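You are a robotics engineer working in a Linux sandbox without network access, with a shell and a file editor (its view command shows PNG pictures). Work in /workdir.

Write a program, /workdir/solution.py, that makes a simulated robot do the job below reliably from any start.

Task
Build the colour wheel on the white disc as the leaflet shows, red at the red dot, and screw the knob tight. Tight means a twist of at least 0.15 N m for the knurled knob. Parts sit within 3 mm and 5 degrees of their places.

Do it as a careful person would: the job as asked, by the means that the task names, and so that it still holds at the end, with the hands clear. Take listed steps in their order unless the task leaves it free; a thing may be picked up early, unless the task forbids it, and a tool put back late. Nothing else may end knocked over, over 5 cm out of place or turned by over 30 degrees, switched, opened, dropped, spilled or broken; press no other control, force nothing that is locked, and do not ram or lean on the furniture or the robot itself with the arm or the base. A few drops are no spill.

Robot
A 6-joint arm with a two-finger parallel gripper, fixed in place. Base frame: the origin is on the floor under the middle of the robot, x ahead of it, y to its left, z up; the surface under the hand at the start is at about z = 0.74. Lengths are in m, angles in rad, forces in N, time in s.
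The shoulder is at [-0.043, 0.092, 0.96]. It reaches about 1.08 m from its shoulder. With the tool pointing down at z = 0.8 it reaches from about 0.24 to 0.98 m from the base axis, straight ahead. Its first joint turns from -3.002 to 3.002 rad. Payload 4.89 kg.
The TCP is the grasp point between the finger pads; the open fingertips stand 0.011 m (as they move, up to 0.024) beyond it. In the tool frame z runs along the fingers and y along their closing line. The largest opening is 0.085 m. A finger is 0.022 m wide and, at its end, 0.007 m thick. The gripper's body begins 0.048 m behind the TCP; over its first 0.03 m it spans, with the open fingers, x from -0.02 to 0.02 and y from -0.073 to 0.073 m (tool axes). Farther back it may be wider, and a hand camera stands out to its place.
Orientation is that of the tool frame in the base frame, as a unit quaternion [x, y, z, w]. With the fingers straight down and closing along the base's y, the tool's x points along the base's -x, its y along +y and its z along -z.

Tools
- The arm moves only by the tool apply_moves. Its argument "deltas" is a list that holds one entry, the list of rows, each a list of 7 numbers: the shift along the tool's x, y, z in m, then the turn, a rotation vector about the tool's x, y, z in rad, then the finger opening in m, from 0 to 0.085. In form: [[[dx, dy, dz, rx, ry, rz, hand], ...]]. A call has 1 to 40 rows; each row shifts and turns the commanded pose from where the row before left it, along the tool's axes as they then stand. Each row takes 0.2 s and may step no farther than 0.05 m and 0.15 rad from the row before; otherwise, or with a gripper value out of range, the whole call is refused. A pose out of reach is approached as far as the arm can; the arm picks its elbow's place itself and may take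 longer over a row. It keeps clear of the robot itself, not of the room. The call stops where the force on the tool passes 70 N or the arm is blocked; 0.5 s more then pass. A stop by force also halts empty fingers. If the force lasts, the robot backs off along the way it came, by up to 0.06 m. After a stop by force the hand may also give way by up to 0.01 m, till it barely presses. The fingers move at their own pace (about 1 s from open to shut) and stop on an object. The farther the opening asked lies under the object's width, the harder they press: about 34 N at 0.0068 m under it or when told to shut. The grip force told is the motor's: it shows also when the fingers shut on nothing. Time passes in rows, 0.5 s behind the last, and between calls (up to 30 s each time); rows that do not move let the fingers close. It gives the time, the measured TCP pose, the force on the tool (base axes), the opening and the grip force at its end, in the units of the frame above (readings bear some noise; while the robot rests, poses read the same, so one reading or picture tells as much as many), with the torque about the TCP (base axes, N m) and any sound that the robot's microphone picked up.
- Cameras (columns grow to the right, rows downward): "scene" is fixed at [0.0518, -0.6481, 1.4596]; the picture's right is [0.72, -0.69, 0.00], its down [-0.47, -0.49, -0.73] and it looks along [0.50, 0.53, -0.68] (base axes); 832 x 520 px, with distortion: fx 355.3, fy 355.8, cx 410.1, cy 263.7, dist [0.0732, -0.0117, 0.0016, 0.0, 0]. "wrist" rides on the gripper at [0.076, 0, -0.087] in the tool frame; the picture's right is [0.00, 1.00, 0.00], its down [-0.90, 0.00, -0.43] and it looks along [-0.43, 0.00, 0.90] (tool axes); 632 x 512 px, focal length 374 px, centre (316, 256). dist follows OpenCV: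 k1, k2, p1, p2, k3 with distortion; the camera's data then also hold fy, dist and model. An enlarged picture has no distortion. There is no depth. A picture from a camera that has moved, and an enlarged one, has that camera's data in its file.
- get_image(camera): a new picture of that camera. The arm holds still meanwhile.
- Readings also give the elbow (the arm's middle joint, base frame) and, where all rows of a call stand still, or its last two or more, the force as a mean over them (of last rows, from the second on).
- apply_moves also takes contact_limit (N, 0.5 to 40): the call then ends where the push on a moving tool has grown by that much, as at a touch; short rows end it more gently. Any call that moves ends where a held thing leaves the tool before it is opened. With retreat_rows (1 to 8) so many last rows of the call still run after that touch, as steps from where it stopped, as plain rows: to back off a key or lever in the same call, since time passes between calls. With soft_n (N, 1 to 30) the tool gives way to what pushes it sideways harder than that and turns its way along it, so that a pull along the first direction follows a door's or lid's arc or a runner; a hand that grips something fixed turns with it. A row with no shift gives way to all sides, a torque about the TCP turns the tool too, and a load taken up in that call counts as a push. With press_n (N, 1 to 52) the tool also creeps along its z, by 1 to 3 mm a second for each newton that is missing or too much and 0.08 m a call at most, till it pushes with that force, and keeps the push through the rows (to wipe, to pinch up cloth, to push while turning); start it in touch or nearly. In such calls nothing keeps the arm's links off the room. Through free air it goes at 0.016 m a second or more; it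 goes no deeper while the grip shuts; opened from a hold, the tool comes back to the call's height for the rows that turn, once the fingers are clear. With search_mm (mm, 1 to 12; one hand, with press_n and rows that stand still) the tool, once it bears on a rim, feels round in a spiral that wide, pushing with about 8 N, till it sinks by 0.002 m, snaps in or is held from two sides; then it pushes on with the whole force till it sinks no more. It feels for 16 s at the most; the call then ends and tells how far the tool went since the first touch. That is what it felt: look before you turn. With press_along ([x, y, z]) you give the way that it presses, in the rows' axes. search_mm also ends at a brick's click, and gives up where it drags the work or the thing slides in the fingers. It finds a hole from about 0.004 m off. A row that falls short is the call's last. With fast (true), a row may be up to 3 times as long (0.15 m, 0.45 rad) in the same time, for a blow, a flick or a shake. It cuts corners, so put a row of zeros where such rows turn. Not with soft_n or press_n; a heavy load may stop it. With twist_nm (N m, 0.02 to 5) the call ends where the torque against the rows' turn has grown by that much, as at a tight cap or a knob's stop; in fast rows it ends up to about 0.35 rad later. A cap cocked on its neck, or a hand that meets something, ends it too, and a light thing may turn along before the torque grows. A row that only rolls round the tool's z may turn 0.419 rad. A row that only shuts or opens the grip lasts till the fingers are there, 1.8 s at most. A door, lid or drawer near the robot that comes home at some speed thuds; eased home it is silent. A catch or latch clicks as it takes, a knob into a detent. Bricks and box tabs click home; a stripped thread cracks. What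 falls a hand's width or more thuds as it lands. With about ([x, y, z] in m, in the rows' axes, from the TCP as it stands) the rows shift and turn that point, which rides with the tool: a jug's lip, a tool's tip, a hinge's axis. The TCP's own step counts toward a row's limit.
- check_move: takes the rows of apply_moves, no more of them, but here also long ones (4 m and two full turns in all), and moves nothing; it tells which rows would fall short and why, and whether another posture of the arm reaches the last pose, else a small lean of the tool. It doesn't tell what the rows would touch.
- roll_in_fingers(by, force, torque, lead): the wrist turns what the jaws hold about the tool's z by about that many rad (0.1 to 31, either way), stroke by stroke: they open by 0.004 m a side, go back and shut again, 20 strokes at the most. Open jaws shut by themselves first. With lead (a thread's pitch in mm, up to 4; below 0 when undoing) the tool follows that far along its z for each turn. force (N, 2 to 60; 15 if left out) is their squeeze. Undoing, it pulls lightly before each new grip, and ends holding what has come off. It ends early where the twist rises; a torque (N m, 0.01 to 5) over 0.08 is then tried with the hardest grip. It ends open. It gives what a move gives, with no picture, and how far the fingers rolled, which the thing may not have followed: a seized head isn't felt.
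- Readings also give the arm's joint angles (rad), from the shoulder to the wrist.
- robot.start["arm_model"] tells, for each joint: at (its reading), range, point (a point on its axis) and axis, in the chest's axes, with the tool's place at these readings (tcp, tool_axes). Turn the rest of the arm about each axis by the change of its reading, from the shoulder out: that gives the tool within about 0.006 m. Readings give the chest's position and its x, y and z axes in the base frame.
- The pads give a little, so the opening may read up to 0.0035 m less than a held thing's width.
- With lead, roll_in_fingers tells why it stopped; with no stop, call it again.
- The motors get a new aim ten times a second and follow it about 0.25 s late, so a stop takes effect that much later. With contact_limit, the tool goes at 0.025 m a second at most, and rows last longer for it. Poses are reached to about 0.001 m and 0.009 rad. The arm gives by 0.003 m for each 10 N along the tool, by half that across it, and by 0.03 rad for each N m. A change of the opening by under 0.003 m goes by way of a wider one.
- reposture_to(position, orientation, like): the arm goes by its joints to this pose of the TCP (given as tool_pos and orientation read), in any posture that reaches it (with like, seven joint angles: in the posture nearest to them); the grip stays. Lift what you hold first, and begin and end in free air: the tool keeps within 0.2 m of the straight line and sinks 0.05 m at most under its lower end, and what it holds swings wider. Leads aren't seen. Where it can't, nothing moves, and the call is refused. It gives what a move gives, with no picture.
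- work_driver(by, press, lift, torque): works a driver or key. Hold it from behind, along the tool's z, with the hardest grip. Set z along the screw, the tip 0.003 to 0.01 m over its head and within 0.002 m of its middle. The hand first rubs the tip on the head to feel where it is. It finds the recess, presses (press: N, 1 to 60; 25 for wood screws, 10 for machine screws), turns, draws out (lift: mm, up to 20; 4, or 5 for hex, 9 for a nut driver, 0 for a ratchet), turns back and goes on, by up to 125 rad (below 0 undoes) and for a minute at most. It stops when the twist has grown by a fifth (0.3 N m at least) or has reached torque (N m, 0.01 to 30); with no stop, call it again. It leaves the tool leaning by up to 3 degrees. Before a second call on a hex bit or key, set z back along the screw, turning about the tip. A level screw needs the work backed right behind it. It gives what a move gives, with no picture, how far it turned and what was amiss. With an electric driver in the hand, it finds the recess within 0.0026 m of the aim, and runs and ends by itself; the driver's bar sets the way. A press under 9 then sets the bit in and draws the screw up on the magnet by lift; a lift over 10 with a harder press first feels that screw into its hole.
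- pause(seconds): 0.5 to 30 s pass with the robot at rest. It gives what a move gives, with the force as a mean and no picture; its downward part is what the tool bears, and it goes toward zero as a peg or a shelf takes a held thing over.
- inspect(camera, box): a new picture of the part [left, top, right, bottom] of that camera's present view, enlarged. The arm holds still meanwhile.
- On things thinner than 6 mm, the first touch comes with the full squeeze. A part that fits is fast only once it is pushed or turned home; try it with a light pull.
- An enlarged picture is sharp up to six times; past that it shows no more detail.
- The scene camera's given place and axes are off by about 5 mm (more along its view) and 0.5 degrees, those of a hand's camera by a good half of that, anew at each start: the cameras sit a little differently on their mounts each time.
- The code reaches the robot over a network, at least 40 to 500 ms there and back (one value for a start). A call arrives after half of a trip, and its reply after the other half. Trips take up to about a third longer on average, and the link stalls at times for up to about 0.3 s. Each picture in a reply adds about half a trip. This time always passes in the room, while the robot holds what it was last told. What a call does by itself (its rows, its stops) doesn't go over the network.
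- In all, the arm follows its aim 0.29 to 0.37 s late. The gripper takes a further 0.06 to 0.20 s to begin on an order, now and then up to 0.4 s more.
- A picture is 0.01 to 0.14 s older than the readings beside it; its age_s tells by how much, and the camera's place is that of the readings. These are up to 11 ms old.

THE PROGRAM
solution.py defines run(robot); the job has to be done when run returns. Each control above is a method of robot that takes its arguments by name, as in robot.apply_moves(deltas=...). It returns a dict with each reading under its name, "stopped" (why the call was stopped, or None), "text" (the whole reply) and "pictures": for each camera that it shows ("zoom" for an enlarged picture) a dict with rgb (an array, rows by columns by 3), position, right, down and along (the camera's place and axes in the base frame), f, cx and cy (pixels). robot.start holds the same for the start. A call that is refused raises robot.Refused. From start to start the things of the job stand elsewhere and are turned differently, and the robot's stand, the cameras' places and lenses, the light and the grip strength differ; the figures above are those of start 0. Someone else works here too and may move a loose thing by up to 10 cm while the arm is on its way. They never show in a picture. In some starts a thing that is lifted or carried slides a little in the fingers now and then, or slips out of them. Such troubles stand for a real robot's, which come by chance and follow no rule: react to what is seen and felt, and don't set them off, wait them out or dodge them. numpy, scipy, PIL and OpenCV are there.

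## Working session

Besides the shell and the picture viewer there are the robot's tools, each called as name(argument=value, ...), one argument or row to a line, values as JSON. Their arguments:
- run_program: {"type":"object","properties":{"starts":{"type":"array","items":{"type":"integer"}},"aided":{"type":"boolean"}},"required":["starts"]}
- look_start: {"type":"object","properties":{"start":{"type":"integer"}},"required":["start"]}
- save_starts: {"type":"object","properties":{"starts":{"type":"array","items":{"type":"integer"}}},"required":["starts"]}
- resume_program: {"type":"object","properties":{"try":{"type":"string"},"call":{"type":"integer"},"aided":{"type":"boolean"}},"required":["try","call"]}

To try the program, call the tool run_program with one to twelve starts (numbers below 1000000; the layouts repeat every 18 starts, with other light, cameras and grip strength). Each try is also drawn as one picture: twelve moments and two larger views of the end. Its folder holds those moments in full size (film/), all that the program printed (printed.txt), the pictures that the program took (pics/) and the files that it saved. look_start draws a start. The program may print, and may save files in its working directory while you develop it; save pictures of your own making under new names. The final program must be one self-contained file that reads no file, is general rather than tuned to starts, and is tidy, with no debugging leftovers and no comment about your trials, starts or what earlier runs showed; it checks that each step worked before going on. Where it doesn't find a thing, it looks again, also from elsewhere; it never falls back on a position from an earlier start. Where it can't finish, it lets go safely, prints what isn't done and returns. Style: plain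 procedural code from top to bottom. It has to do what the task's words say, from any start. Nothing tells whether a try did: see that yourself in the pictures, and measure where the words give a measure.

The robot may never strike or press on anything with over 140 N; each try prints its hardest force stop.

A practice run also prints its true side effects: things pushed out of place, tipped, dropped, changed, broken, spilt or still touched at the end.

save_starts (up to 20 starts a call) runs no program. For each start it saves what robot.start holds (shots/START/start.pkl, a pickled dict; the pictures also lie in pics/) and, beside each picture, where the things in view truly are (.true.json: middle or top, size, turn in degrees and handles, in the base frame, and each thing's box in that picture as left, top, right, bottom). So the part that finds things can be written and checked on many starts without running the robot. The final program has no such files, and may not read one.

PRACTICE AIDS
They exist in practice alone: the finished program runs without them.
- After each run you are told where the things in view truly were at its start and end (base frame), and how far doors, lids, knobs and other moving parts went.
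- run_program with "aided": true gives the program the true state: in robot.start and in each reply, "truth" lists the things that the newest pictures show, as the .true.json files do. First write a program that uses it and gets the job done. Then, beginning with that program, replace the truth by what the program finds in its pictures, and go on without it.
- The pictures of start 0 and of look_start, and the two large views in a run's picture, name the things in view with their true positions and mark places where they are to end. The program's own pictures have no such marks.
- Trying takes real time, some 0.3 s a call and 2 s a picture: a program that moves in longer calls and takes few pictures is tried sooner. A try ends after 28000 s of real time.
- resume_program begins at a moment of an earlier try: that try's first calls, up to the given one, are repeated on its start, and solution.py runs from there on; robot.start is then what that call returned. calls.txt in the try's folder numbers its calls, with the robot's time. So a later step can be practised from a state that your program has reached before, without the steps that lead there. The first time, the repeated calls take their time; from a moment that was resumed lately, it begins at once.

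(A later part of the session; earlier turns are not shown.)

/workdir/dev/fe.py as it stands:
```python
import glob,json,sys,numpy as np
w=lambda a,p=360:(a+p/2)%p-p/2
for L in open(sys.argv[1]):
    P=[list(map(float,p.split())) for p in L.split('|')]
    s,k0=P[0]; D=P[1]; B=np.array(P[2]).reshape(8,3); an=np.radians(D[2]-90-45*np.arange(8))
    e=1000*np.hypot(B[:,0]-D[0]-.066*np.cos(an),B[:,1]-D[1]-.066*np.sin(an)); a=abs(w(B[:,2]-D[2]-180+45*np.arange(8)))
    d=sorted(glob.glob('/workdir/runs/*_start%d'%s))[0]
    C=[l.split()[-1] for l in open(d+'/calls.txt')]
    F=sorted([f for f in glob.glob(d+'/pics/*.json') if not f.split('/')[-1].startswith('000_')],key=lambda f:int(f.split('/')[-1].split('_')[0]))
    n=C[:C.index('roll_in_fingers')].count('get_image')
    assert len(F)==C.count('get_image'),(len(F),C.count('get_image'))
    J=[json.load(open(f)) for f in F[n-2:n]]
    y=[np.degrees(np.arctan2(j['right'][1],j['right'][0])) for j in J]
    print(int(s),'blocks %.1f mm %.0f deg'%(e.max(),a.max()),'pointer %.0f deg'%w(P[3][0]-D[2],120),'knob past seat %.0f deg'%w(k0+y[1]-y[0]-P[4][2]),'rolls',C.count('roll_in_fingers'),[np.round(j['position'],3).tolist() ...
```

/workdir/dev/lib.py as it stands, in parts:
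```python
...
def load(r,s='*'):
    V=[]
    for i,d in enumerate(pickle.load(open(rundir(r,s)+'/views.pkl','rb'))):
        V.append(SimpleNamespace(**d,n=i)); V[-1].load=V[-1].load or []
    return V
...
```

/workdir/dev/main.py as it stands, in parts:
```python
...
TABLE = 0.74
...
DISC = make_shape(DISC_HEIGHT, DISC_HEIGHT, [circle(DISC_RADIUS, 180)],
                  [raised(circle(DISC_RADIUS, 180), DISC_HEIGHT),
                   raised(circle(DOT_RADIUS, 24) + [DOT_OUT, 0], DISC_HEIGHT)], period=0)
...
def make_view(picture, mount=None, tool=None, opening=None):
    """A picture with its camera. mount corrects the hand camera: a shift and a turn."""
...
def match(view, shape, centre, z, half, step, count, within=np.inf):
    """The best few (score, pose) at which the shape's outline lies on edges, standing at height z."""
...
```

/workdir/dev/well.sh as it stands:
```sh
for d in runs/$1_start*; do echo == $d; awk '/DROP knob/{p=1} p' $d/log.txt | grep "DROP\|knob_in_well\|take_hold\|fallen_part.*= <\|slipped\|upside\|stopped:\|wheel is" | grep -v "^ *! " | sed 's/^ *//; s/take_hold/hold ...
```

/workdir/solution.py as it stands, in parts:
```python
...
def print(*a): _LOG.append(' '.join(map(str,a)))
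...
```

run_program(
  starts=[46,50,54,55,56,57],
  aided=true,
)

```text
start 46: the program ran to its end; ended at 1104 s after 381 calls; force stops 0; side effects: none; picture: runs/047_start46/film.png
truly, at the start (base frame, m): wheel disc middle [0.781, 0.478, 0.773], turned -45.0 degrees; red colour block middle [0.847, 0.143, 0.748], turned 25.0 degrees; orange colour block middle [0.555, 0.222, 0.748], turned 150.0 degrees; yellow colour block middle [1.011, 0.26, 0.748], turned -133.0 degrees; green colour block middle [0.523, 0.399, 0.748], turned -24.0 degrees; teal colour block middle [0.721, 0.142, 0.748], turned 138.0 degrees; blue colour block middle [0.619, 0.699, 0.748], turned -61.0 degrees; purple colour block middle [0.504, 0.529, 0.748], turned -166.0 degrees; pink colour block middle [0.972, 0.395, 0.748], turned -1.0 degrees; three-armed pointer middle [0.655, 0.334, 0.747], turned -156.0 degrees; knurled knob middle [0.827, 0.254, 0.748], turned 149.0 degrees
truly, at the end (base frame, m): wheel disc middle [0.78, 0.478, 0.773], turned -45.0 degrees; red colour block middle [0.734, 0.43, 0.77], turned 135.0 degrees; orange colour block middle [0.715, 0.477, 0.77], turned 90.0 degrees; yellow colour block middle [0.734, 0.524, 0.77], turned 46.0 degrees; green colour block middle [0.78, 0.543, 0.77], turned 1.0 degrees; teal colour block middle [0.827, 0.524, 0.77], turned -45.0 degrees; blue colour block middle [0.846, 0.478, 0.77], turned -90.0 degrees; purple colour block middle [0.827, 0.431, 0.77], turned -134.0 degrees; pink colour block middle [0.781, 0.412, 0.77], turned -179.0 degrees; three-armed pointer middle [0.793, 0.475, 0.786], turned 75.0 degrees; knurled knob middle [0.78, 0.478, 0.801], turned -154.0 degrees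; leaflet middle [0.96, 0.636, 0.873], turned -45.0 degrees
['the wheel is built and the knob is tight']

start 50: the program ran to its end; ended at 938 s after 341 calls; force stops 0; side effects: none; picture: runs/047_start50/film.png
truly, at the start (base frame, m): wheel disc middle [0.657, -0.196, 0.773], turned -88.0 degrees; red colour block middle [0.585, -0.371, 0.748], turned -87.0 degrees; orange colour block middle [0.692, 0.025, 0.748], turned 95.0 degrees; yellow colour block middle [0.767, -0.378, 0.748], turned -97.0 degrees; green colour block middle [0.446, 0.033, 0.748], turned -100.0 degrees; teal colour block middle [0.456, -0.344, 0.748], turned -32.0 degrees; blue colour block middle [0.552, -0.006, 0.748], turned 68.0 degrees; purple colour block middle [0.418, -0.129, 0.748], turned 123.0 degrees; pink colour block middle [0.679, -0.405, 0.748], turned 71.0 degrees; three-armed pointer middle [0.455, -0.24, 0.747], turned 11.0 degrees; knurled knob middle [0.597, -0.465, 0.748], turned 62.0 degrees; brass spacer middle [0.52, -0.595, 0.746], turned -95.0 degrees; brass spacer middle [0.52, -0.655, 0.746], turned -85.0 degrees; pressure block middle [0.585, -0.595, 0.747], turned -86.0 degrees
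truly, at the end (base frame, m): wheel disc middle [0.657, -0.195, 0.773], turned -89.0 degrees; red colour block middle [0.591, -0.197, 0.77], turned 91.0 degrees; orange colour block middle [0.609, -0.15, 0.77], turned 46.0 degrees; yellow colour block middle [0.655, -0.129, 0.77], turned 2.0 degrees; green colour block middle [0.702, -0.147, 0.77], turned -44.0 degrees; teal colour block middle [0.723, -0.193, 0.77], turned -89.0 degrees; blue colour block middle [0.705, -0.24, 0.77], turned -134.0 degrees; purple colour block middle [0.659, -0.261, 0.77], turned -179.0 degrees; pink colour block middle [0.612, -0.243, 0.77], turned 137.0 degrees; three-armed pointer middle [0.664, -0.206, 0.786], turned 31.0 degrees; knurled knob middle [0.657, -0.195, 0.801], turned 109.0 degrees; leaflet middle [0.929, -0.18, 0.873], turned -90.0 degrees; thumb nut middle [0.655, -0.595, 0.748], turned -90.0 degrees; pressure block middle [0.585, -0.595, 0.747], turned -86.0 degrees
['the wheel is built and the knob is tight']

start 54: the program ran to its end; ended at 1066 s after 353 calls; force stops 0; side effects: none; picture: runs/047_start54/film.png
truly, at the start (base frame, m): wheel disc middle [0.7, 0.375, 0.773], turned -45.0 degrees; red colour block middle [0.504, 0.168, 0.748], turned 89.0 degrees; orange colour block middle [0.457, 0.469, 0.748], turned -99.0 degrees; yellow colour block middle [0.896, 0.26, 0.748], turned -172.0 degrees; green colour block middle [0.375, 0.538, 0.748], turned 73.0 degrees; teal colour block middle [0.738, 0.151, 0.748], turned 7.0 degrees; blue colour block middle [0.568, 0.614, 0.748], turned -138.0 degrees; purple colour block middle [0.61, 0.515, 0.748], turned -124.0 degrees; pink colour block middle [0.843, 0.087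, 0.748], turned -59.0 degrees; three-armed pointer middle [0.455, 0.277, 0.747], turned 49.0 degrees; knurled knob middle [0.618, 0.239, 0.748], turned 113.0 degrees
truly, at the end (base frame, m): wheel disc middle [0.699, 0.375, 0.773], turned -45.0 degrees; red colour block middle [0.653, 0.328, 0.77], turned 135.0 degrees; orange colour block middle [0.633, 0.375, 0.77], turned 90.0 degrees; yellow colour block middle [0.652, 0.421, 0.77], turned 45.0 degrees; green colour block middle [0.699, 0.441, 0.77], turned 0.0 degrees; teal colour block middle [0.746, 0.422, 0.77], turned -45.0 degrees; blue colour block middle [0.765, 0.375, 0.77], turned -90.0 degrees; purple colour block middle [0.746, 0.328, 0.77], turned -135.0 degrees; pink colour block middle [0.699, 0.309, 0.77], turned 180.0 degrees; three-armed pointer middle [0.69, 0.366, 0.786], turned -45.0 degrees; knurled knob middle [0.699, 0.375, 0.801], turned 52.0 degrees; leaflet middle [0.923, 0.488, 0.873], turned -46.0 degrees
['the wheel is built and the knob is tight']

start 55: the program ran to its end; ended at 1101 s after 396 calls; force stops 0; side effects: none; picture: runs/047_start55/film.png
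truly, at the start (base frame, m): wheel disc middle [0.33, 0.66, 0.773], turned 0.0 degrees; red colour block middle [0.513, 0.625, 0.748], turned -105.0 degrees; orange colour block middle [0.155, 0.727, 0.748], turned 165.0 degrees; yellow colour block middle [0.588, 0.824, 0.748], turned 90.0 degrees; green colour block middle [0.058, 0.446, 0.748], turned -154.0 degrees; teal colour block middle [0.552, 0.498, 0.748], turned 87.0 degrees; blue colour block middle [0.011, 0.714, 0.748], turned -82.0 degrees; purple colour block middle [0.126, 0.574, 0.748], turned -88.0 degrees; pink colour block middle [0.654, 0.711, 0.748], turned -134.0 degrees; three-armed pointer middle [0.274, 0.451, 0.747], turned 67.0 degrees; knurled knob middle [0.44, 0.462, 0.748], turned 177.0 degrees; brass spacer middle [0.745, 0.52, 0.746], turned -5.0 degrees
truly, at the end (base frame, m): wheel disc middle [0.33, 0.659, 0.773], turned -1.0 degrees; red colour block middle [0.329, 0.593, 0.77], turned 179.0 degrees; orange colour block middle [0.283, 0.613, 0.77], turned 134.0 degrees; yellow colour block middle [0.264, 0.66, 0.77], turned 89.0 degrees; green colour block middle [0.283, 0.707, 0.77], turned 45.0 degrees; teal colour block middle [0.33, 0.725, 0.77], turned 0.0 degrees; blue colour block middle [0.377, 0.706, 0.77], turned -46.0 degrees; purple colour block middle [0.396, 0.659, 0.77], turned -91.0 degrees; pink colour block middle [0.376, 0.612, 0.77], turned -136.0 degrees; three-armed pointer middle [0.329, 0.646, 0.786], turned -3.0 degrees; knurled knob middle [0.33, 0.659, 0.801], turned -69.0 degrees; leaflet middle [0.314, 0.908, 0.873], turned 6.0 degrees
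['the wheel is built and the knob is tight']

start 56: the program ran to its end; ended at 958 s after 349 calls; force stops 0; side effects: none; picture: runs/047_start56/film.png
truly, at the start (base frame, m): wheel disc middle [0.646, 0.396, 0.773], turned -41.0 degrees; red colour block middle [0.738, 0.221, 0.748], turned -62.0 degrees; orange colour block middle [0.506, 0.52, 0.748], turned -49.0 degrees; yellow colour block middle [0.853, 0.246, 0.748], turned 80.0 degrees; green colour block middle [0.393, 0.587, 0.748], turned -110.0 degrees; teal colour block middle [0.544, 0.173, 0.748], turned 145.0 degrees; blue colour block middle [0.535, 0.621, 0.748], turned 17.0 degrees; purple colour block middle [0.435, 0.453, 0.748], turned -28.0 degrees; pink colour block middle [0.82, 0.099, 0.748], turned -71.0 degrees; three-armed pointer middle [0.347, 0.294, 0.747], turned 156.0 degrees; knurled knob middle [0.45, 0.232, 0.748], turned 94.0 degrees
truly, at the end (base frame, m): wheel disc middle [0.644, 0.396, 0.773], turned -41.0 degrees; red colour block middle [0.601, 0.346, 0.77], turned 139.0 degrees; orange colour block middle [0.579, 0.392, 0.77], turned 94.0 degrees; yellow colour block middle [0.595, 0.439, 0.77], turned 49.0 degrees; green colour block middle [0.64, 0.462, 0.77], turned 4.0 degrees; teal colour block middle [0.688, 0.446, 0.77], turned -41.0 degrees; blue colour block middle [0.71, 0.4, 0.77], turned -86.0 degrees; purple colour block middle [0.694, 0.352, 0.77], turned -131.0 degrees; pink colour block middle [0.649, 0.33, 0.77], turned -177.0 degrees; three-armed pointer middle [0.657, 0.394, 0.786], turned 79.0 degrees; knurled knob middle [0.644, 0.396, 0.801], turned 169.0 degrees; leaflet middle [0.819, 0.565, 0.873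], turned -45.0 degrees
['the wheel is built and the knob is tight']

start 57: the program ran to its end; ended at 842 s after 337 calls; force stops 0; side effects: none; picture: runs/047_start57/film.png
truly, at the start (base frame, m): wheel disc middle [0.779, 0.479, 0.773], turned 134.0 degrees; red colour block middle [0.708, 0.15, 0.748], turned -29.0 degrees; orange colour block middle [0.528, 0.581, 0.748], turned -44.0 degrees; yellow colour block middle [0.82, 0.214, 0.748], turned -111.0 degrees; green colour block middle [0.413, 0.503, 0.748], turned -167.0 degrees; teal colour block middle [0.979, 0.248, 0.748], turned 153.0 degrees; blue colour block middle [0.612, 0.655, 0.748], turned -86.0 degrees; purple colour block middle [0.562, 0.401, 0.748], turned -45.0 degrees; pink colour block middle [0.942, 0.336, 0.748], turned 47.0 degrees; three-armed pointer middle [0.581, 0.263, 0.747], turned -77.0 degrees; knurled knob middle [0.724, 0.272, 0.748], turned 162.0 degrees
truly, at the end (base frame, m): wheel disc middle [0.777, 0.478, 0.773], turned 134.0 degrees; red colour block middle [0.825, 0.524, 0.77], turned -46.0 degrees; orange colour block middle [0.844, 0.478, 0.77], turned -91.0 degrees; yellow colour block middle [0.823, 0.431, 0.77], turned -136.0 degrees; green colour block middle [0.776, 0.412, 0.77], turned 179.0 degrees; teal colour block middle [0.73, 0.432, 0.77], turned 134.0 degrees; blue colour block middle [0.711, 0.479, 0.77], turned 89.0 degrees; purple colour block middle [0.732, 0.526, 0.77], turned 44.0 degrees; pink colour block middle [0.778, 0.544, 0.77], turned -1.0 degrees; three-armed pointer middle [0.764, 0.482, 0.786], turned -106.0 degrees; knurled knob middle [0.777, 0.478, 0.801], turned 105.0 degrees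; leaflet middle [0.961, 0.635, 0.873], turned -45.0 degrees
['the wheel is built and the knob is tight']
```

```bash
cd /workdir; ls -d runs/04[6-9]*; sh dev/well.sh 047
```

```text
runs/046_start47
runs/046_start48
runs/046_start50
runs/046_start51
runs/046_start52
runs/046_start53
runs/047_start46
runs/047_start50
runs/047_start54
runs/047_start55
runs/047_start56
runs/047_start57
== runs/047_start46
DROP knob V44 from 85 r=26 [0.794, 0.455, 0.776] tilt 90 [0.; slipped out of the fingers;fp (knob) = <795.9 446.7 776.1 y9.5 t89.6>;fp (knob) = <795.7 446.7 776.3 y10.4 t89.5>;hold (pointer) = True;fp (knob) = <796.0 447.0 776.3 y-161.3 t89.1>;hold (knob) = True;hold (pointer) = True;hold (knob) = True;the wheel is built and the knob is tight;
== runs/047_start50
DROP knob V40 from 85 r=23 [0.654, -0.218, 0.773] tilt 39 [0; slipped out of the fingers;fp (knob) = <653.9 -212.6 768.2 y-2.9 t41.6>;fp (knob) = <653.5 -213.3 767.5 y0.9 t39.8>;hold (pointer) = True;fp (knob) = <653.3 -213.0 768.2 y-0.6 t39.9>;hold (knob) = True;hold (pointer) = True;hold (knob) = True;the wheel is built and the knob is tight;
== runs/047_start54
DROP knob V40 from 85 r=26 [0.682, 0.356, 0.77] tilt 0 [0.76; slipped out of the fingers;well = <689.4 362.3 775.8 y-130.0 t90.0>;fp (pointer) = <700.3 374.7 780.2 y56.0 t0.1>;fp (knob) = <681.9 355.0 763.0 y-0.2 t1.9>;hold (pointer) = True;fp (knob) = <682.2 355.2 762.7 y-5.6 t0.2>;hold (knob) = True;hold (pointer) = True;hold (knob) = True;the wheel is built and the knob is tight;
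== runs/047_start55
DROP knob V48 from 82 r=46 [0.34, 0.615, 0.788] tilt 172 [0.; slipped out of the fingers;fp (knob) = <339.0 615.7 775.7 y6.5 t8.2>; lies upside down;hold (knob, -0.7854) = True;fp (knob) = <371.5 443.2 754.8 y57.0 t89.9>;hold (knob) = True;fp (knob) = <374.1 446.8 746.1 y16.9 t43.2>;hold (knob, -0.6807) = True;hold (knob) = True;the wheel is built and the knob is tight;
== runs/047_start56
DROP knob V40 from 84 r=22 [0.624, 0.401, 0.776] tilt 93 [0.; slipped out of the fingers;well = <629.3 399.3 775.6 y169.5 t90.0>;hold (pointer) = True;well = <629.3 399.5 775.6 y169.5 t90.0>;hold (knob) = True;hold (pointer) = True;hold (knob) = True;the wheel is built and the knob is tight;
== runs/047_start57
DROP knob V44 from 83 r=48 [0.765, 0.433, 0.786] tilt 0 [0.7; slipped out of the fingers;fp (knob) = <764.7 433.1 778.2 y7.5 t0.7>;hold (knob) = True;hold (knob) = True;the wheel is built and the knob is tight;
```

```bash
cd /workdir; sh dev/b.sh; cp dev/main.py solution.py; mkdir -p dev/v48; cp dev/p1_geometry.py dev/p2_vision.py dev/p3_job.py dev/main.py dev/v48/; awk 'length>120' solution.py; wc -l solution.py; grep -n -i "truth\|open(\|pickle\|debug\|trial\|start [0-9]" solution.py; python3 - <<'E'
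import ast,re
s=open('/workdir/solution.py').read(); t=ast.parse(s)
names=[n.name for n in t.body if isinstance(n,ast.FunctionDef)]+[x.id for n in t.body if isinstance(n,ast.Assign) for g in n.targets for x in ast.walk(g) if isinstance(x,ast.Name)]+[(a.asname or a.name) for n in t.body if isinstance(n,(ast.Import,ast.ImportFrom)) for a in n.names]
used={x.id for x in ast.walk(t) if isinstance(x,ast.Name) and isinstance(x.ctx,ast.Load)}
print('unused:',[n for n in names if n not in used])
E
md5sum solution.py
```

```text
1315 solution.py
unused: ['run']
e268a3d8743b725e8035388f2a316f99  solution.py
```

run_program(
  starts=[3002,3003,3004,3005,3006,3007,3008,3009,3010],
)

```text
start 3002: the program ran to its end; ended at 672 s after 252 calls; force stops 0; side effects: none; picture: runs/048_start3002/film.png
truly, at the start (base frame, m): wheel disc middle [0.657, -0.196, 0.773], turned -88.0 degrees; red colour block middle [0.585, -0.371, 0.748], turned -87.0 degrees; orange colour block middle [0.692, 0.025, 0.748], turned 95.0 degrees; yellow colour block middle [0.767, -0.378, 0.748], turned -97.0 degrees; green colour block middle [0.446, 0.033, 0.748], turned -101.0 degrees; teal colour block middle [0.456, -0.344, 0.748], turned -32.0 degrees; blue colour block middle [0.552, -0.006, 0.748], turned 68.0 degrees; purple colour block middle [0.418, -0.129, 0.748], turned 123.0 degrees; pink colour block middle [0.679, -0.405, 0.748], turned 71.0 degrees; three-armed pointer middle [0.455, -0.24, 0.747], turned 11.0 degrees; knurled knob middle [0.597, -0.465, 0.748], turned 62.0 degrees
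truly, at the end (base frame, m): wheel disc middle [0.656, -0.195, 0.773], turned -89.0 degrees; red colour block middle [0.59, -0.197, 0.77], turned 92.0 degrees; orange colour block middle [0.609, -0.15, 0.77], turned 47.0 degrees; yellow colour block middle [0.655, -0.129, 0.77], turned 2.0 degrees; green colour block middle [0.702, -0.147, 0.77], turned -44.0 degrees; teal colour block middle [0.722, -0.193, 0.77], turned -89.0 degrees; blue colour block middle [0.704, -0.241, 0.77], turned -134.0 degrees; purple colour block middle [0.658, -0.261, 0.77], turned -178.0 degrees; pink colour block middle [0.611, -0.243, 0.77], turned 137.0 degrees; three-armed pointer middle [0.663, -0.206, 0.786], turned 32.0 degrees; knurled knob middle [0.656, -0.195, 0.801], turned 73.0 degrees; leaflet middle [0.929, -0.18, 0.873], turned -90.0 degrees
the wheel is built and the knob is tight

start 3003: the program ran to its end; ended at 770 s after 291 calls; force stops 0; side effects: none; picture: runs/048_start3003/film.png
truly, at the start (base frame, m): wheel disc middle [0.678, 0.441, 0.773], turned -45.0 degrees; red colour block middle [0.804, 0.281, 0.748], turned 19.0 degrees; orange colour block middle [0.559, 0.58, 0.748], turned 59.0 degrees; yellow colour block middle [1.038, 0.358, 0.748], turned 50.0 degrees; green colour block middle [0.406, 0.374, 0.748], turned 3.0 degrees; teal colour block middle [0.865, 0.19, 0.748], turned -10.0 degrees; blue colour block middle [0.505, 0.697, 0.748], turned 119.0 degrees; purple colour block middle [0.444, 0.513, 0.748], turned -36.0 degrees; pink colour block middle [0.892, 0.353, 0.748], turned 89.0 degrees; three-armed pointer middle [0.509, 0.283, 0.747], turned 172.0 degrees; knurled knob middle [0.603,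 0.225, 0.748], turned -173.0 degrees
truly, at the end (base frame, m): wheel disc middle [0.625, 0.419, 0.773], turned -46.0 degrees; red colour block middle [0.578, 0.373, 0.77], turned 134.0 degrees; orange colour block middle [0.559, 0.419, 0.77], turned 89.0 degrees; yellow colour block middle [0.579, 0.466, 0.77], turned 44.0 degrees; green colour block middle [0.626, 0.484, 0.77], turned -1.0 degrees; teal colour block middle [0.673, 0.465, 0.77], turned -46.0 degrees; blue colour block middle [0.691, 0.417, 0.77], turned -91.0 degrees; purple colour block middle [0.671, 0.371, 0.77], turned -136.0 degrees; pink colour block middle [0.624, 0.353, 0.77], turned 179.0 degrees; three-armed pointer middle [0.622, 0.432, 0.786], turned -166.0 degrees; knurled knob middle [0.625, 0.419, 0.801], turned -172.0 degrees; leaflet middle [0.883, 0.615, 0.873], turned -47.0 degrees
the wheel is built and the knob is tight

start 3004: the program ran to its end; ended at 776 s after 282 calls; force stops 0; side effects: none; picture: runs/048_start3004/film.png
truly, at the start (base frame, m): wheel disc middle [0.743, 0.3, 0.773], turned -39.0 degrees; red colour block middle [0.891, 0.117, 0.748], turned -47.0 degrees; orange colour block middle [0.572, 0.145, 0.748], turned 37.0 degrees; yellow colour block middle [1.007, 0.152, 0.748], turned -48.0 degrees; green colour block middle [0.385, 0.336, 0.748], turned -128.0 degrees; teal colour block middle [0.687, -0.047, 0.748], turned 87.0 degrees; blue colour block middle [0.587, 0.625, 0.748], turned 165.0 degrees; purple colour block middle [0.46, 0.431, 0.748], turned 132.0 degrees; pink colour block middle [0.84, 0.008, 0.748], turned 70.0 degrees; three-armed pointer middle [0.53, 0.238, 0.747], turned 130.0 degrees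; knurled knob middle [0.655, 0.109, 0.748], turned -5.0 degrees
truly, at the end (base frame, m): wheel disc middle [0.743, 0.3, 0.773], turned -39.0 degrees; red colour block middle [0.701, 0.248, 0.77], turned 141.0 degrees; orange colour block middle [0.677, 0.292, 0.77], turned 96.0 degrees; yellow colour block middle [0.691, 0.341, 0.77], turned 51.0 degrees; green colour block middle [0.735, 0.365, 0.77], turned 6.0 degrees; teal colour block middle [0.784, 0.351, 0.77], turned -39.0 degrees; blue colour block middle [0.808, 0.307, 0.77], turned -84.0 degrees; purple colour block middle [0.794, 0.258, 0.77], turned -129.0 degrees; pink colour block middle [0.75, 0.234, 0.77], turned -173.0 degrees; three-armed pointer middle [0.755, 0.298, 0.786], turned 81.0 degrees; knurled knob middle [0.743, 0.3, 0.801], turned -14.0 degrees; leaflet middle [0.89, 0.494, 0.873], turned -45.0 degrees; thumb nut middle [0.99, 0.007, 0.748], turned -45.0 degrees; pressure block middle [0.94, -0.042, 0.747], turned -41.0 degrees
the teal part slipped out of the fingers
the wheel is built and the knob is tight

start 3005: the program ran to its end; ended at 746 s after 259 calls; force stops 0; side effects: none; picture: runs/048_start3005/film.png
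truly, at the start (base frame, m): wheel disc middle [0.678, 0.368, 0.773], turned -40.0 degrees; red colour block middle [0.569, 0.076, 0.748], turned 73.0 degrees; orange colour block middle [0.552, 0.509, 0.748], turned -41.0 degrees; yellow colour block middle [0.874, 0.281, 0.748], turned -49.0 degrees; green colour block middle [0.355, 0.377, 0.748], turned -91.0 degrees; teal colour block middle [0.811, 0.016, 0.748], turned 65.0 degrees; blue colour block middle [0.5, 0.611, 0.748], turned -46.0 degrees; purple colour block middle [0.449, 0.446, 0.748], turned -31.0 degrees; pink colour block middle [0.804, 0.217, 0.748], turned 118.0 degrees; three-armed pointer middle [0.487, 0.247, 0.747], turned -56.0 degrees; knurled knob middle [0.686, 0.143, 0.748], turned 72.0 degrees
truly, at the end (base frame, m): wheel disc middle [0.677, 0.367, 0.773], turned -40.0 degrees; red colour block middle [0.635, 0.317, 0.77], turned 140.0 degrees; orange colour block middle [0.612, 0.361, 0.77], turned 95.0 degrees; yellow colour block middle [0.627, 0.409, 0.77], turned 50.0 degrees; green colour block middle [0.671, 0.433, 0.77], turned 5.0 degrees; teal colour block middle [0.719, 0.418, 0.77], turned -40.0 degrees; blue colour block middle [0.743, 0.373, 0.77], turned -85.0 degrees; purple colour block middle [0.728, 0.325, 0.77], turned -130.0 degrees; pink colour block middle [0.683, 0.302, 0.77], turned -175.0 degrees; three-armed pointer middle [0.67, 0.357, 0.786], turned -39.0 degrees; knurled knob middle [0.677, 0.367, 0.801], turned 70.0 degrees; leaflet middle [0.855, 0.529, 0.873], turned -45.0 degrees
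the wheel is built and the knob is tight

start 3006: the program ran to its end; ended at 717 s after 261 calls; force stops 0; side effects: none; picture: runs/048_start3006/film.png
truly, at the start (base frame, m): wheel disc middle [0.7, 0.375, 0.773], turned -45.0 degrees; red colour block middle [0.504, 0.168, 0.748], turned 89.0 degrees; orange colour block middle [0.457, 0.469, 0.748], turned -99.0 degrees; yellow colour block middle [0.896, 0.26, 0.748], turned -172.0 degrees; green colour block middle [0.375, 0.538, 0.748], turned 73.0 degrees; teal colour block middle [0.737, 0.152, 0.748], turned 7.0 degrees; blue colour block middle [0.568, 0.614, 0.748], turned -138.0 degrees; purple colour block middle [0.61, 0.516, 0.748], turned -124.0 degrees; pink colour block middle [0.843, 0.087, 0.748], turned -59.0 degrees; three-armed pointer middle [0.455, 0.277, 0.747], turned 49.0 degrees; knurled knob middle [0.618, 0.239, 0.748], turned 113.0 degrees
truly, at the end (base frame, m): wheel disc middle [0.699, 0.375, 0.773], turned -45.0 degrees; red colour block middle [0.652, 0.329, 0.77], turned 135.0 degrees; orange colour block middle [0.633, 0.375, 0.77], turned 89.0 degrees; yellow colour block middle [0.652, 0.422, 0.77], turned 45.0 degrees; green colour block middle [0.699, 0.441, 0.77], turned 0.0 degrees; teal colour block middle [0.745, 0.422, 0.77], turned -45.0 degrees; blue colour block middle [0.764, 0.375, 0.77], turned -90.0 degrees; purple colour block middle [0.745, 0.328, 0.77], turned -135.0 degrees; pink colour block middle [0.698, 0.309, 0.77], turned -180.0 degrees; three-armed pointer middle [0.689, 0.366, 0.786], turned -45.0 degrees; knurled knob middle [0.699, 0.375, 0.801], turned 83.0 degrees; leaflet middle [0.923, 0.489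, 0.873], turned -46.0 degrees
the wheel is built and the knob is tight

start 3007: the program ran to its end; ended at 739 s after 281 calls; force stops 0; side effects: none; picture: runs/048_start3007/film.png
truly, at the start (base frame, m): wheel disc middle [0.33, 0.66, 0.773], turned 0.0 degrees; red colour block middle [0.513, 0.625, 0.748], turned -105.0 degrees; orange colour block middle [0.155, 0.727, 0.748], turned 165.0 degrees; yellow colour block middle [0.588, 0.824, 0.748], turned 90.0 degrees; green colour block middle [0.058, 0.446, 0.748], turned -154.0 degrees; teal colour block middle [0.552, 0.498, 0.748], turned 87.0 degrees; blue colour block middle [0.011, 0.714, 0.748], turned -82.0 degrees; purple colour block middle [0.126, 0.574, 0.748], turned -88.0 degrees; pink colour block middle [0.654, 0.711, 0.748], turned -134.0 degrees; three-armed pointer middle [0.274, 0.451, 0.747], turned 67.0 degrees; knurled knob middle [0.44, 0.462, 0.748], turned 177.0 degrees
truly, at the end (base frame, m): wheel disc middle [0.33, 0.66, 0.773], turned 0.0 degrees; red colour block middle [0.33, 0.594, 0.77], turned -180.0 degrees; orange colour block middle [0.283, 0.613, 0.77], turned 135.0 degrees; yellow colour block middle [0.264, 0.66, 0.77], turned 90.0 degrees; green colour block middle [0.283, 0.706, 0.77], turned 45.0 degrees; teal colour block middle [0.33, 0.726, 0.77], turned 0.0 degrees; blue colour block middle [0.377, 0.706, 0.77], turned -45.0 degrees; purple colour block middle [0.396, 0.66, 0.77], turned -90.0 degrees; pink colour block middle [0.376, 0.613, 0.77], turned -134.0 degrees; three-armed pointer middle [0.33, 0.646, 0.786], turned 1.0 degrees; knurled knob middle [0.33, 0.66, 0.801], turned -174.0 degrees; leaflet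 middle [0.314, 0.908, 0.873], turned 6.0 degrees
the wheel is built and the knob is tight

start 3008: the program ran to its end; ended at 943 s after 363 calls; force stops 0; side effects: none; picture: runs/048_start3008/film.png
truly, at the start (base frame, m): wheel disc middle [0.646, 0.397, 0.773], turned -41.0 degrees; red colour block middle [0.737, 0.221, 0.748], turned -62.0 degrees; orange colour block middle [0.506, 0.52, 0.748], turned -49.0 degrees; yellow colour block middle [0.853, 0.246, 0.748], turned 80.0 degrees; green colour block middle [0.393, 0.587, 0.748], turned -110.0 degrees; teal colour block middle [0.544, 0.174, 0.748], turned 145.0 degrees; blue colour block middle [0.535, 0.621, 0.748], turned 17.0 degrees; purple colour block middle [0.435, 0.453, 0.748], turned -28.0 degrees; pink colour block middle [0.82, 0.099, 0.748], turned -71.0 degrees; three-armed pointer middle [0.347, 0.294, 0.747], turned 156.0 degrees; knurled knob middle [0.45, 0.233, 0.748], turned 94.0 degrees
truly, at the end (base frame, m): wheel disc middle [0.645, 0.396, 0.773], turned -40.0 degrees; red colour block middle [0.602, 0.346, 0.77], turned 139.0 degrees; orange colour block middle [0.579, 0.391, 0.77], turned 94.0 degrees; yellow colour block middle [0.595, 0.439, 0.77], turned 50.0 degrees; green colour block middle [0.64, 0.462, 0.77], turned 5.0 degrees; teal colour block middle [0.688, 0.447, 0.77], turned -40.0 degrees; blue colour block middle [0.71, 0.402, 0.77], turned -85.0 degrees; purple colour block middle [0.695, 0.354, 0.77], turned -130.0 degrees; pink colour block middle [0.65, 0.331, 0.77], turned -175.0 degrees; three-armed pointer middle [0.657, 0.394, 0.786], turned 79.0 degrees; knurled knob middle [0.645, 0.396, 0.801], turned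 91.0 degrees; leaflet middle [0.819, 0.565, 0.873], turned -45.0 degrees
the red part slipped out of the fingers
the red part slipped out of the fingers
the orange part slipped out of the fingers
the green part slipped out of the fingers
the teal part slipped out of the fingers
the wheel is built and the knob is tight

start 3009: the program ran to its end; ended at 783 s after 301 calls; force stops 0; side effects: none; picture: runs/048_start3009/film.png
truly, at the start (base frame, m): wheel disc middle [0.779, 0.479, 0.773], turned 134.0 degrees; red colour block middle [0.708, 0.15, 0.748], turned -29.0 degrees; orange colour block middle [0.528, 0.581, 0.748], turned -44.0 degrees; yellow colour block middle [0.82, 0.214, 0.748], turned -111.0 degrees; green colour block middle [0.413, 0.503, 0.748], turned -167.0 degrees; teal colour block middle [0.979, 0.248, 0.748], turned 153.0 degrees; blue colour block middle [0.612, 0.655, 0.748], turned -86.0 degrees; purple colour block middle [0.562, 0.401, 0.748], turned -45.0 degrees; pink colour block middle [0.942, 0.336, 0.748], turned 47.0 degrees; three-armed pointer middle [0.581, 0.263, 0.747], turned -77.0 degrees; knurled knob middle [0.724, 0.272, 0.748], turned 162.0 degrees
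truly, at the end (base frame, m): wheel disc middle [0.778, 0.479, 0.773], turned 134.0 degrees; red colour block middle [0.826, 0.524, 0.77], turned -47.0 degrees; orange colour block middle [0.844, 0.477, 0.77], turned -92.0 degrees; yellow colour block middle [0.824, 0.431, 0.77], turned -136.0 degrees; green colour block middle [0.777, 0.413, 0.77], turned 179.0 degrees; teal colour block middle [0.731, 0.433, 0.77], turned 134.0 degrees; blue colour block middle [0.712, 0.48, 0.77], turned 89.0 degrees; purple colour block middle [0.732, 0.526, 0.77], turned 44.0 degrees; pink colour block middle [0.779, 0.544, 0.77], turned -1.0 degrees; three-armed pointer middle [0.765, 0.482, 0.786], turned -106.0 degrees; knurled knob middle [0.778, 0.479, 0.801], turned 164.0 degrees; leaflet middle [0.961, 0.635, 0.873], turned -45.0 degrees
the wheel is built and the knob is tight

start 3010: the program ran to its end; ended at 806 s after 288 calls; force stops 0; side effects: none; picture: runs/048_start3010/film.png
truly, at the start (base frame, m): wheel disc middle [0.665, 0.34, 0.773], turned -45.0 degrees; red colour block middle [0.792, 0.138, 0.748], turned 132.0 degrees; orange colour block middle [0.612, 0.539, 0.748], turned -34.0 degrees; yellow colour block middle [0.977, 0.212, 0.748], turned -60.0 degrees; green colour block middle [0.348, 0.21, 0.748], turned -39.0 degrees; teal colour block middle [0.611, 0.05, 0.748], turned -138.0 degrees; blue colour block middle [0.509, 0.632, 0.748], turned -115.0 degrees; purple colour block middle [0.46, 0.223, 0.748], turned -59.0 degrees; pink colour block middle [0.845, 0.224, 0.748], turned -138.0 degrees; three-armed pointer middle [0.453, 0.404, 0.747], turned 11.0 degrees; knurled knob middle [0.729, 0.091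, 0.748], turned 148.0 degrees
truly, at the end (base frame, m): wheel disc middle [0.663, 0.34, 0.773], turned -45.0 degrees; red colour block middle [0.616, 0.294, 0.77], turned 135.0 degrees; orange colour block middle [0.597, 0.34, 0.77], turned 89.0 degrees; yellow colour block middle [0.617, 0.387, 0.77], turned 44.0 degrees; green colour block middle [0.664, 0.406, 0.77], turned -1.0 degrees; teal colour block middle [0.711, 0.386, 0.77], turned -45.0 degrees; blue colour block middle [0.73, 0.339, 0.77], turned -91.0 degrees; purple colour block middle [0.71, 0.293, 0.77], turned -135.0 degrees; pink colour block middle [0.663, 0.274, 0.77], turned 180.0 degrees; three-armed pointer middle [0.654, 0.331, 0.786], turned -46.0 degrees; knurled knob middle [0.663, 0.34, 0.801], turned 130.0 degrees; leaflet middle [0.845, 0.525, 0.873], turned -44.0 degrees
the wheel is built and the knob is tight
```

```bash
cd /workdir; cat > dev/ends48.txt <<'E'
3002 62 | .656 -.195 -89 | .59 -.197 92 .609 -.15 47 .655 -.129 2 .702 -.147 -44 .722 -.193 -89 .704 -.241 -134 .658 -.261 -178 .611 -.243 137 | 32 | .656 -.195 73
3003 -173 | .625 .419 -46 | .578 .373 134 .559 .419 89 .579 .466 44 .626 .484 -1 .673 .465 -46 .691 .417 -91 .671 .371 -136 .624 .353 179 | -166 | .625 .419 -172
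3004 -5 | .743 .3 -39 | .701 .248 141 .677 .292 96 .691 .341 51 .735 .365 6 .784 .351 -39 .808 .307 -84 .794 .258 -129 .75 .234 -173 | 81 | .743 .3 -14
3005 72 | .677 .367 -40 | .635 .317 140 .612 .361 95 .627 .409 50 .671 .433 5 .719 .418 -40 .743 .373 -85 .728 .325 -130 .683 .302 -175 | -39 | .677 .367 70
3006 113 | .699 .375 -45 | .652 .329 135 .633 .375 89 .652 .422 45 .699 .441 0 .745 .422 -45 .764 .375 -90 .745 .328 -135 .698 .309 -180 | -45 | .699 .375 83
3007 177 | .33 .66 0 | .33 .594 -180 .283 .613 135 .264 .66 90 .283 .706 45 .33 .726 0 .377 .706 -45 .396 .66 -90 .376 .613 -134 | 1 | .33 .66 -174
3008 94 | .645 .396 -40 | .602 .346 139 .579 .391 94 .595 .439 50 .64 .462 5 .688 .447 -40 .71 .402 -85 .695 .354 -130 .65 .331 -175 | 79 | .645 .396 91
3009 162 | .778 .479 134 | .826 .524 -47 .844 .477 -92 .824 .431 -136 .777 .413 179 .731 .433 134 .712 .48 89 .732 .526 44 .779 .544 -1 | -106 | .778 .479 164
3010 148 | .663 .34 -45 | .616 .294 135 .597 .34 89 .617 .387 44 .664 .406 -1 .711 .386 -45 .73 .339 -91 .71 .293 -135 .663 .274 180 | -46 | .663 .34 130
E
python3 dev/fe.py dev/ends48.txt | cut -c1-70; cat > dev/discpath.py <<'E'
exec(open('/workdir/dev/main.py').read())
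import json,glob,sys
from PIL import Image
d=glob.glob('/workdir/runs/*_start%s'%sys.argv[1])[0]; c=tuple(map(float,sys.argv[2:4]))
C=[l.split() for l in open(d+'/calls.txt') if 'get_image' in l]
F=sorted([f for f in glob.glob(d+'/pics/*.png') if not f.split('/')[-1].startswith('000_')],key=lambda f:int(f.split('/')[-1].split('_')[0]))
for f,k in list(zip(F,C))[1:int(sys.argv[4])]:
    j=json.load(open(f[:-4]+'.json')); j['rgb']=np.array(Image.open(f).convert('RGB'))
    s,p=match(make_view(j),DISC,c,TABLE,0.28,0.002,1)[0]
    print('call',k[0],k[1],'s',round(s,2),p[:2,3].round(3),'cam z %.2f'%j['position'][2])
E
python3 dev/discpath.py 3003 .65 .43 8
```

```text
3002 blocks 1.0 mm 1 deg pointer 1 deg knob past seat 20 deg rolls 5 [
3003 blocks 1.2 mm 0 deg pointer 0 deg knob past seat 23 deg rolls 5 [
3004 blocks 1.3 mm 1 deg pointer 0 deg knob past seat 21 deg rolls 5 [
3005 blocks 0.8 mm 0 deg pointer 1 deg knob past seat 22 deg rolls 5 [
3006 blocks 1.0 mm 1 deg pointer 0 deg knob past seat 25 deg rolls 5 [
3007 blocks 0.7 mm 1 deg pointer 1 deg knob past seat 21 deg rolls 5 [
3008 blocks 1.1 mm 1 deg pointer -1 deg knob past seat 22 deg rolls 5 
3009 blocks 1.0 mm 1 deg pointer 0 deg knob past seat 22 deg rolls 5 [
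3010 blocks 1.5 mm 1 deg pointer -1 deg knob past seat 33 deg rolls 5 
call 3 4.1 s 0.65 [0.68  0.444] cam z 1.08
call 9 19.8 s 0.46 [0.626 0.42 ] cam z 0.95
call 11 23.9 s 0.44 [0.628 0.42 ] cam z 0.97
call 13 26.0 s 0.37 [0.628 0.42 ] cam z 0.97
call 15 30.3 s 0.4 [0.628 0.42 ] cam z 0.95
call 17 35.6 s 0.6 [0.628 0.42 ] cam z 1.08
call 19 38.8 s 0.71 [0.626 0.418] cam z 1.08
```

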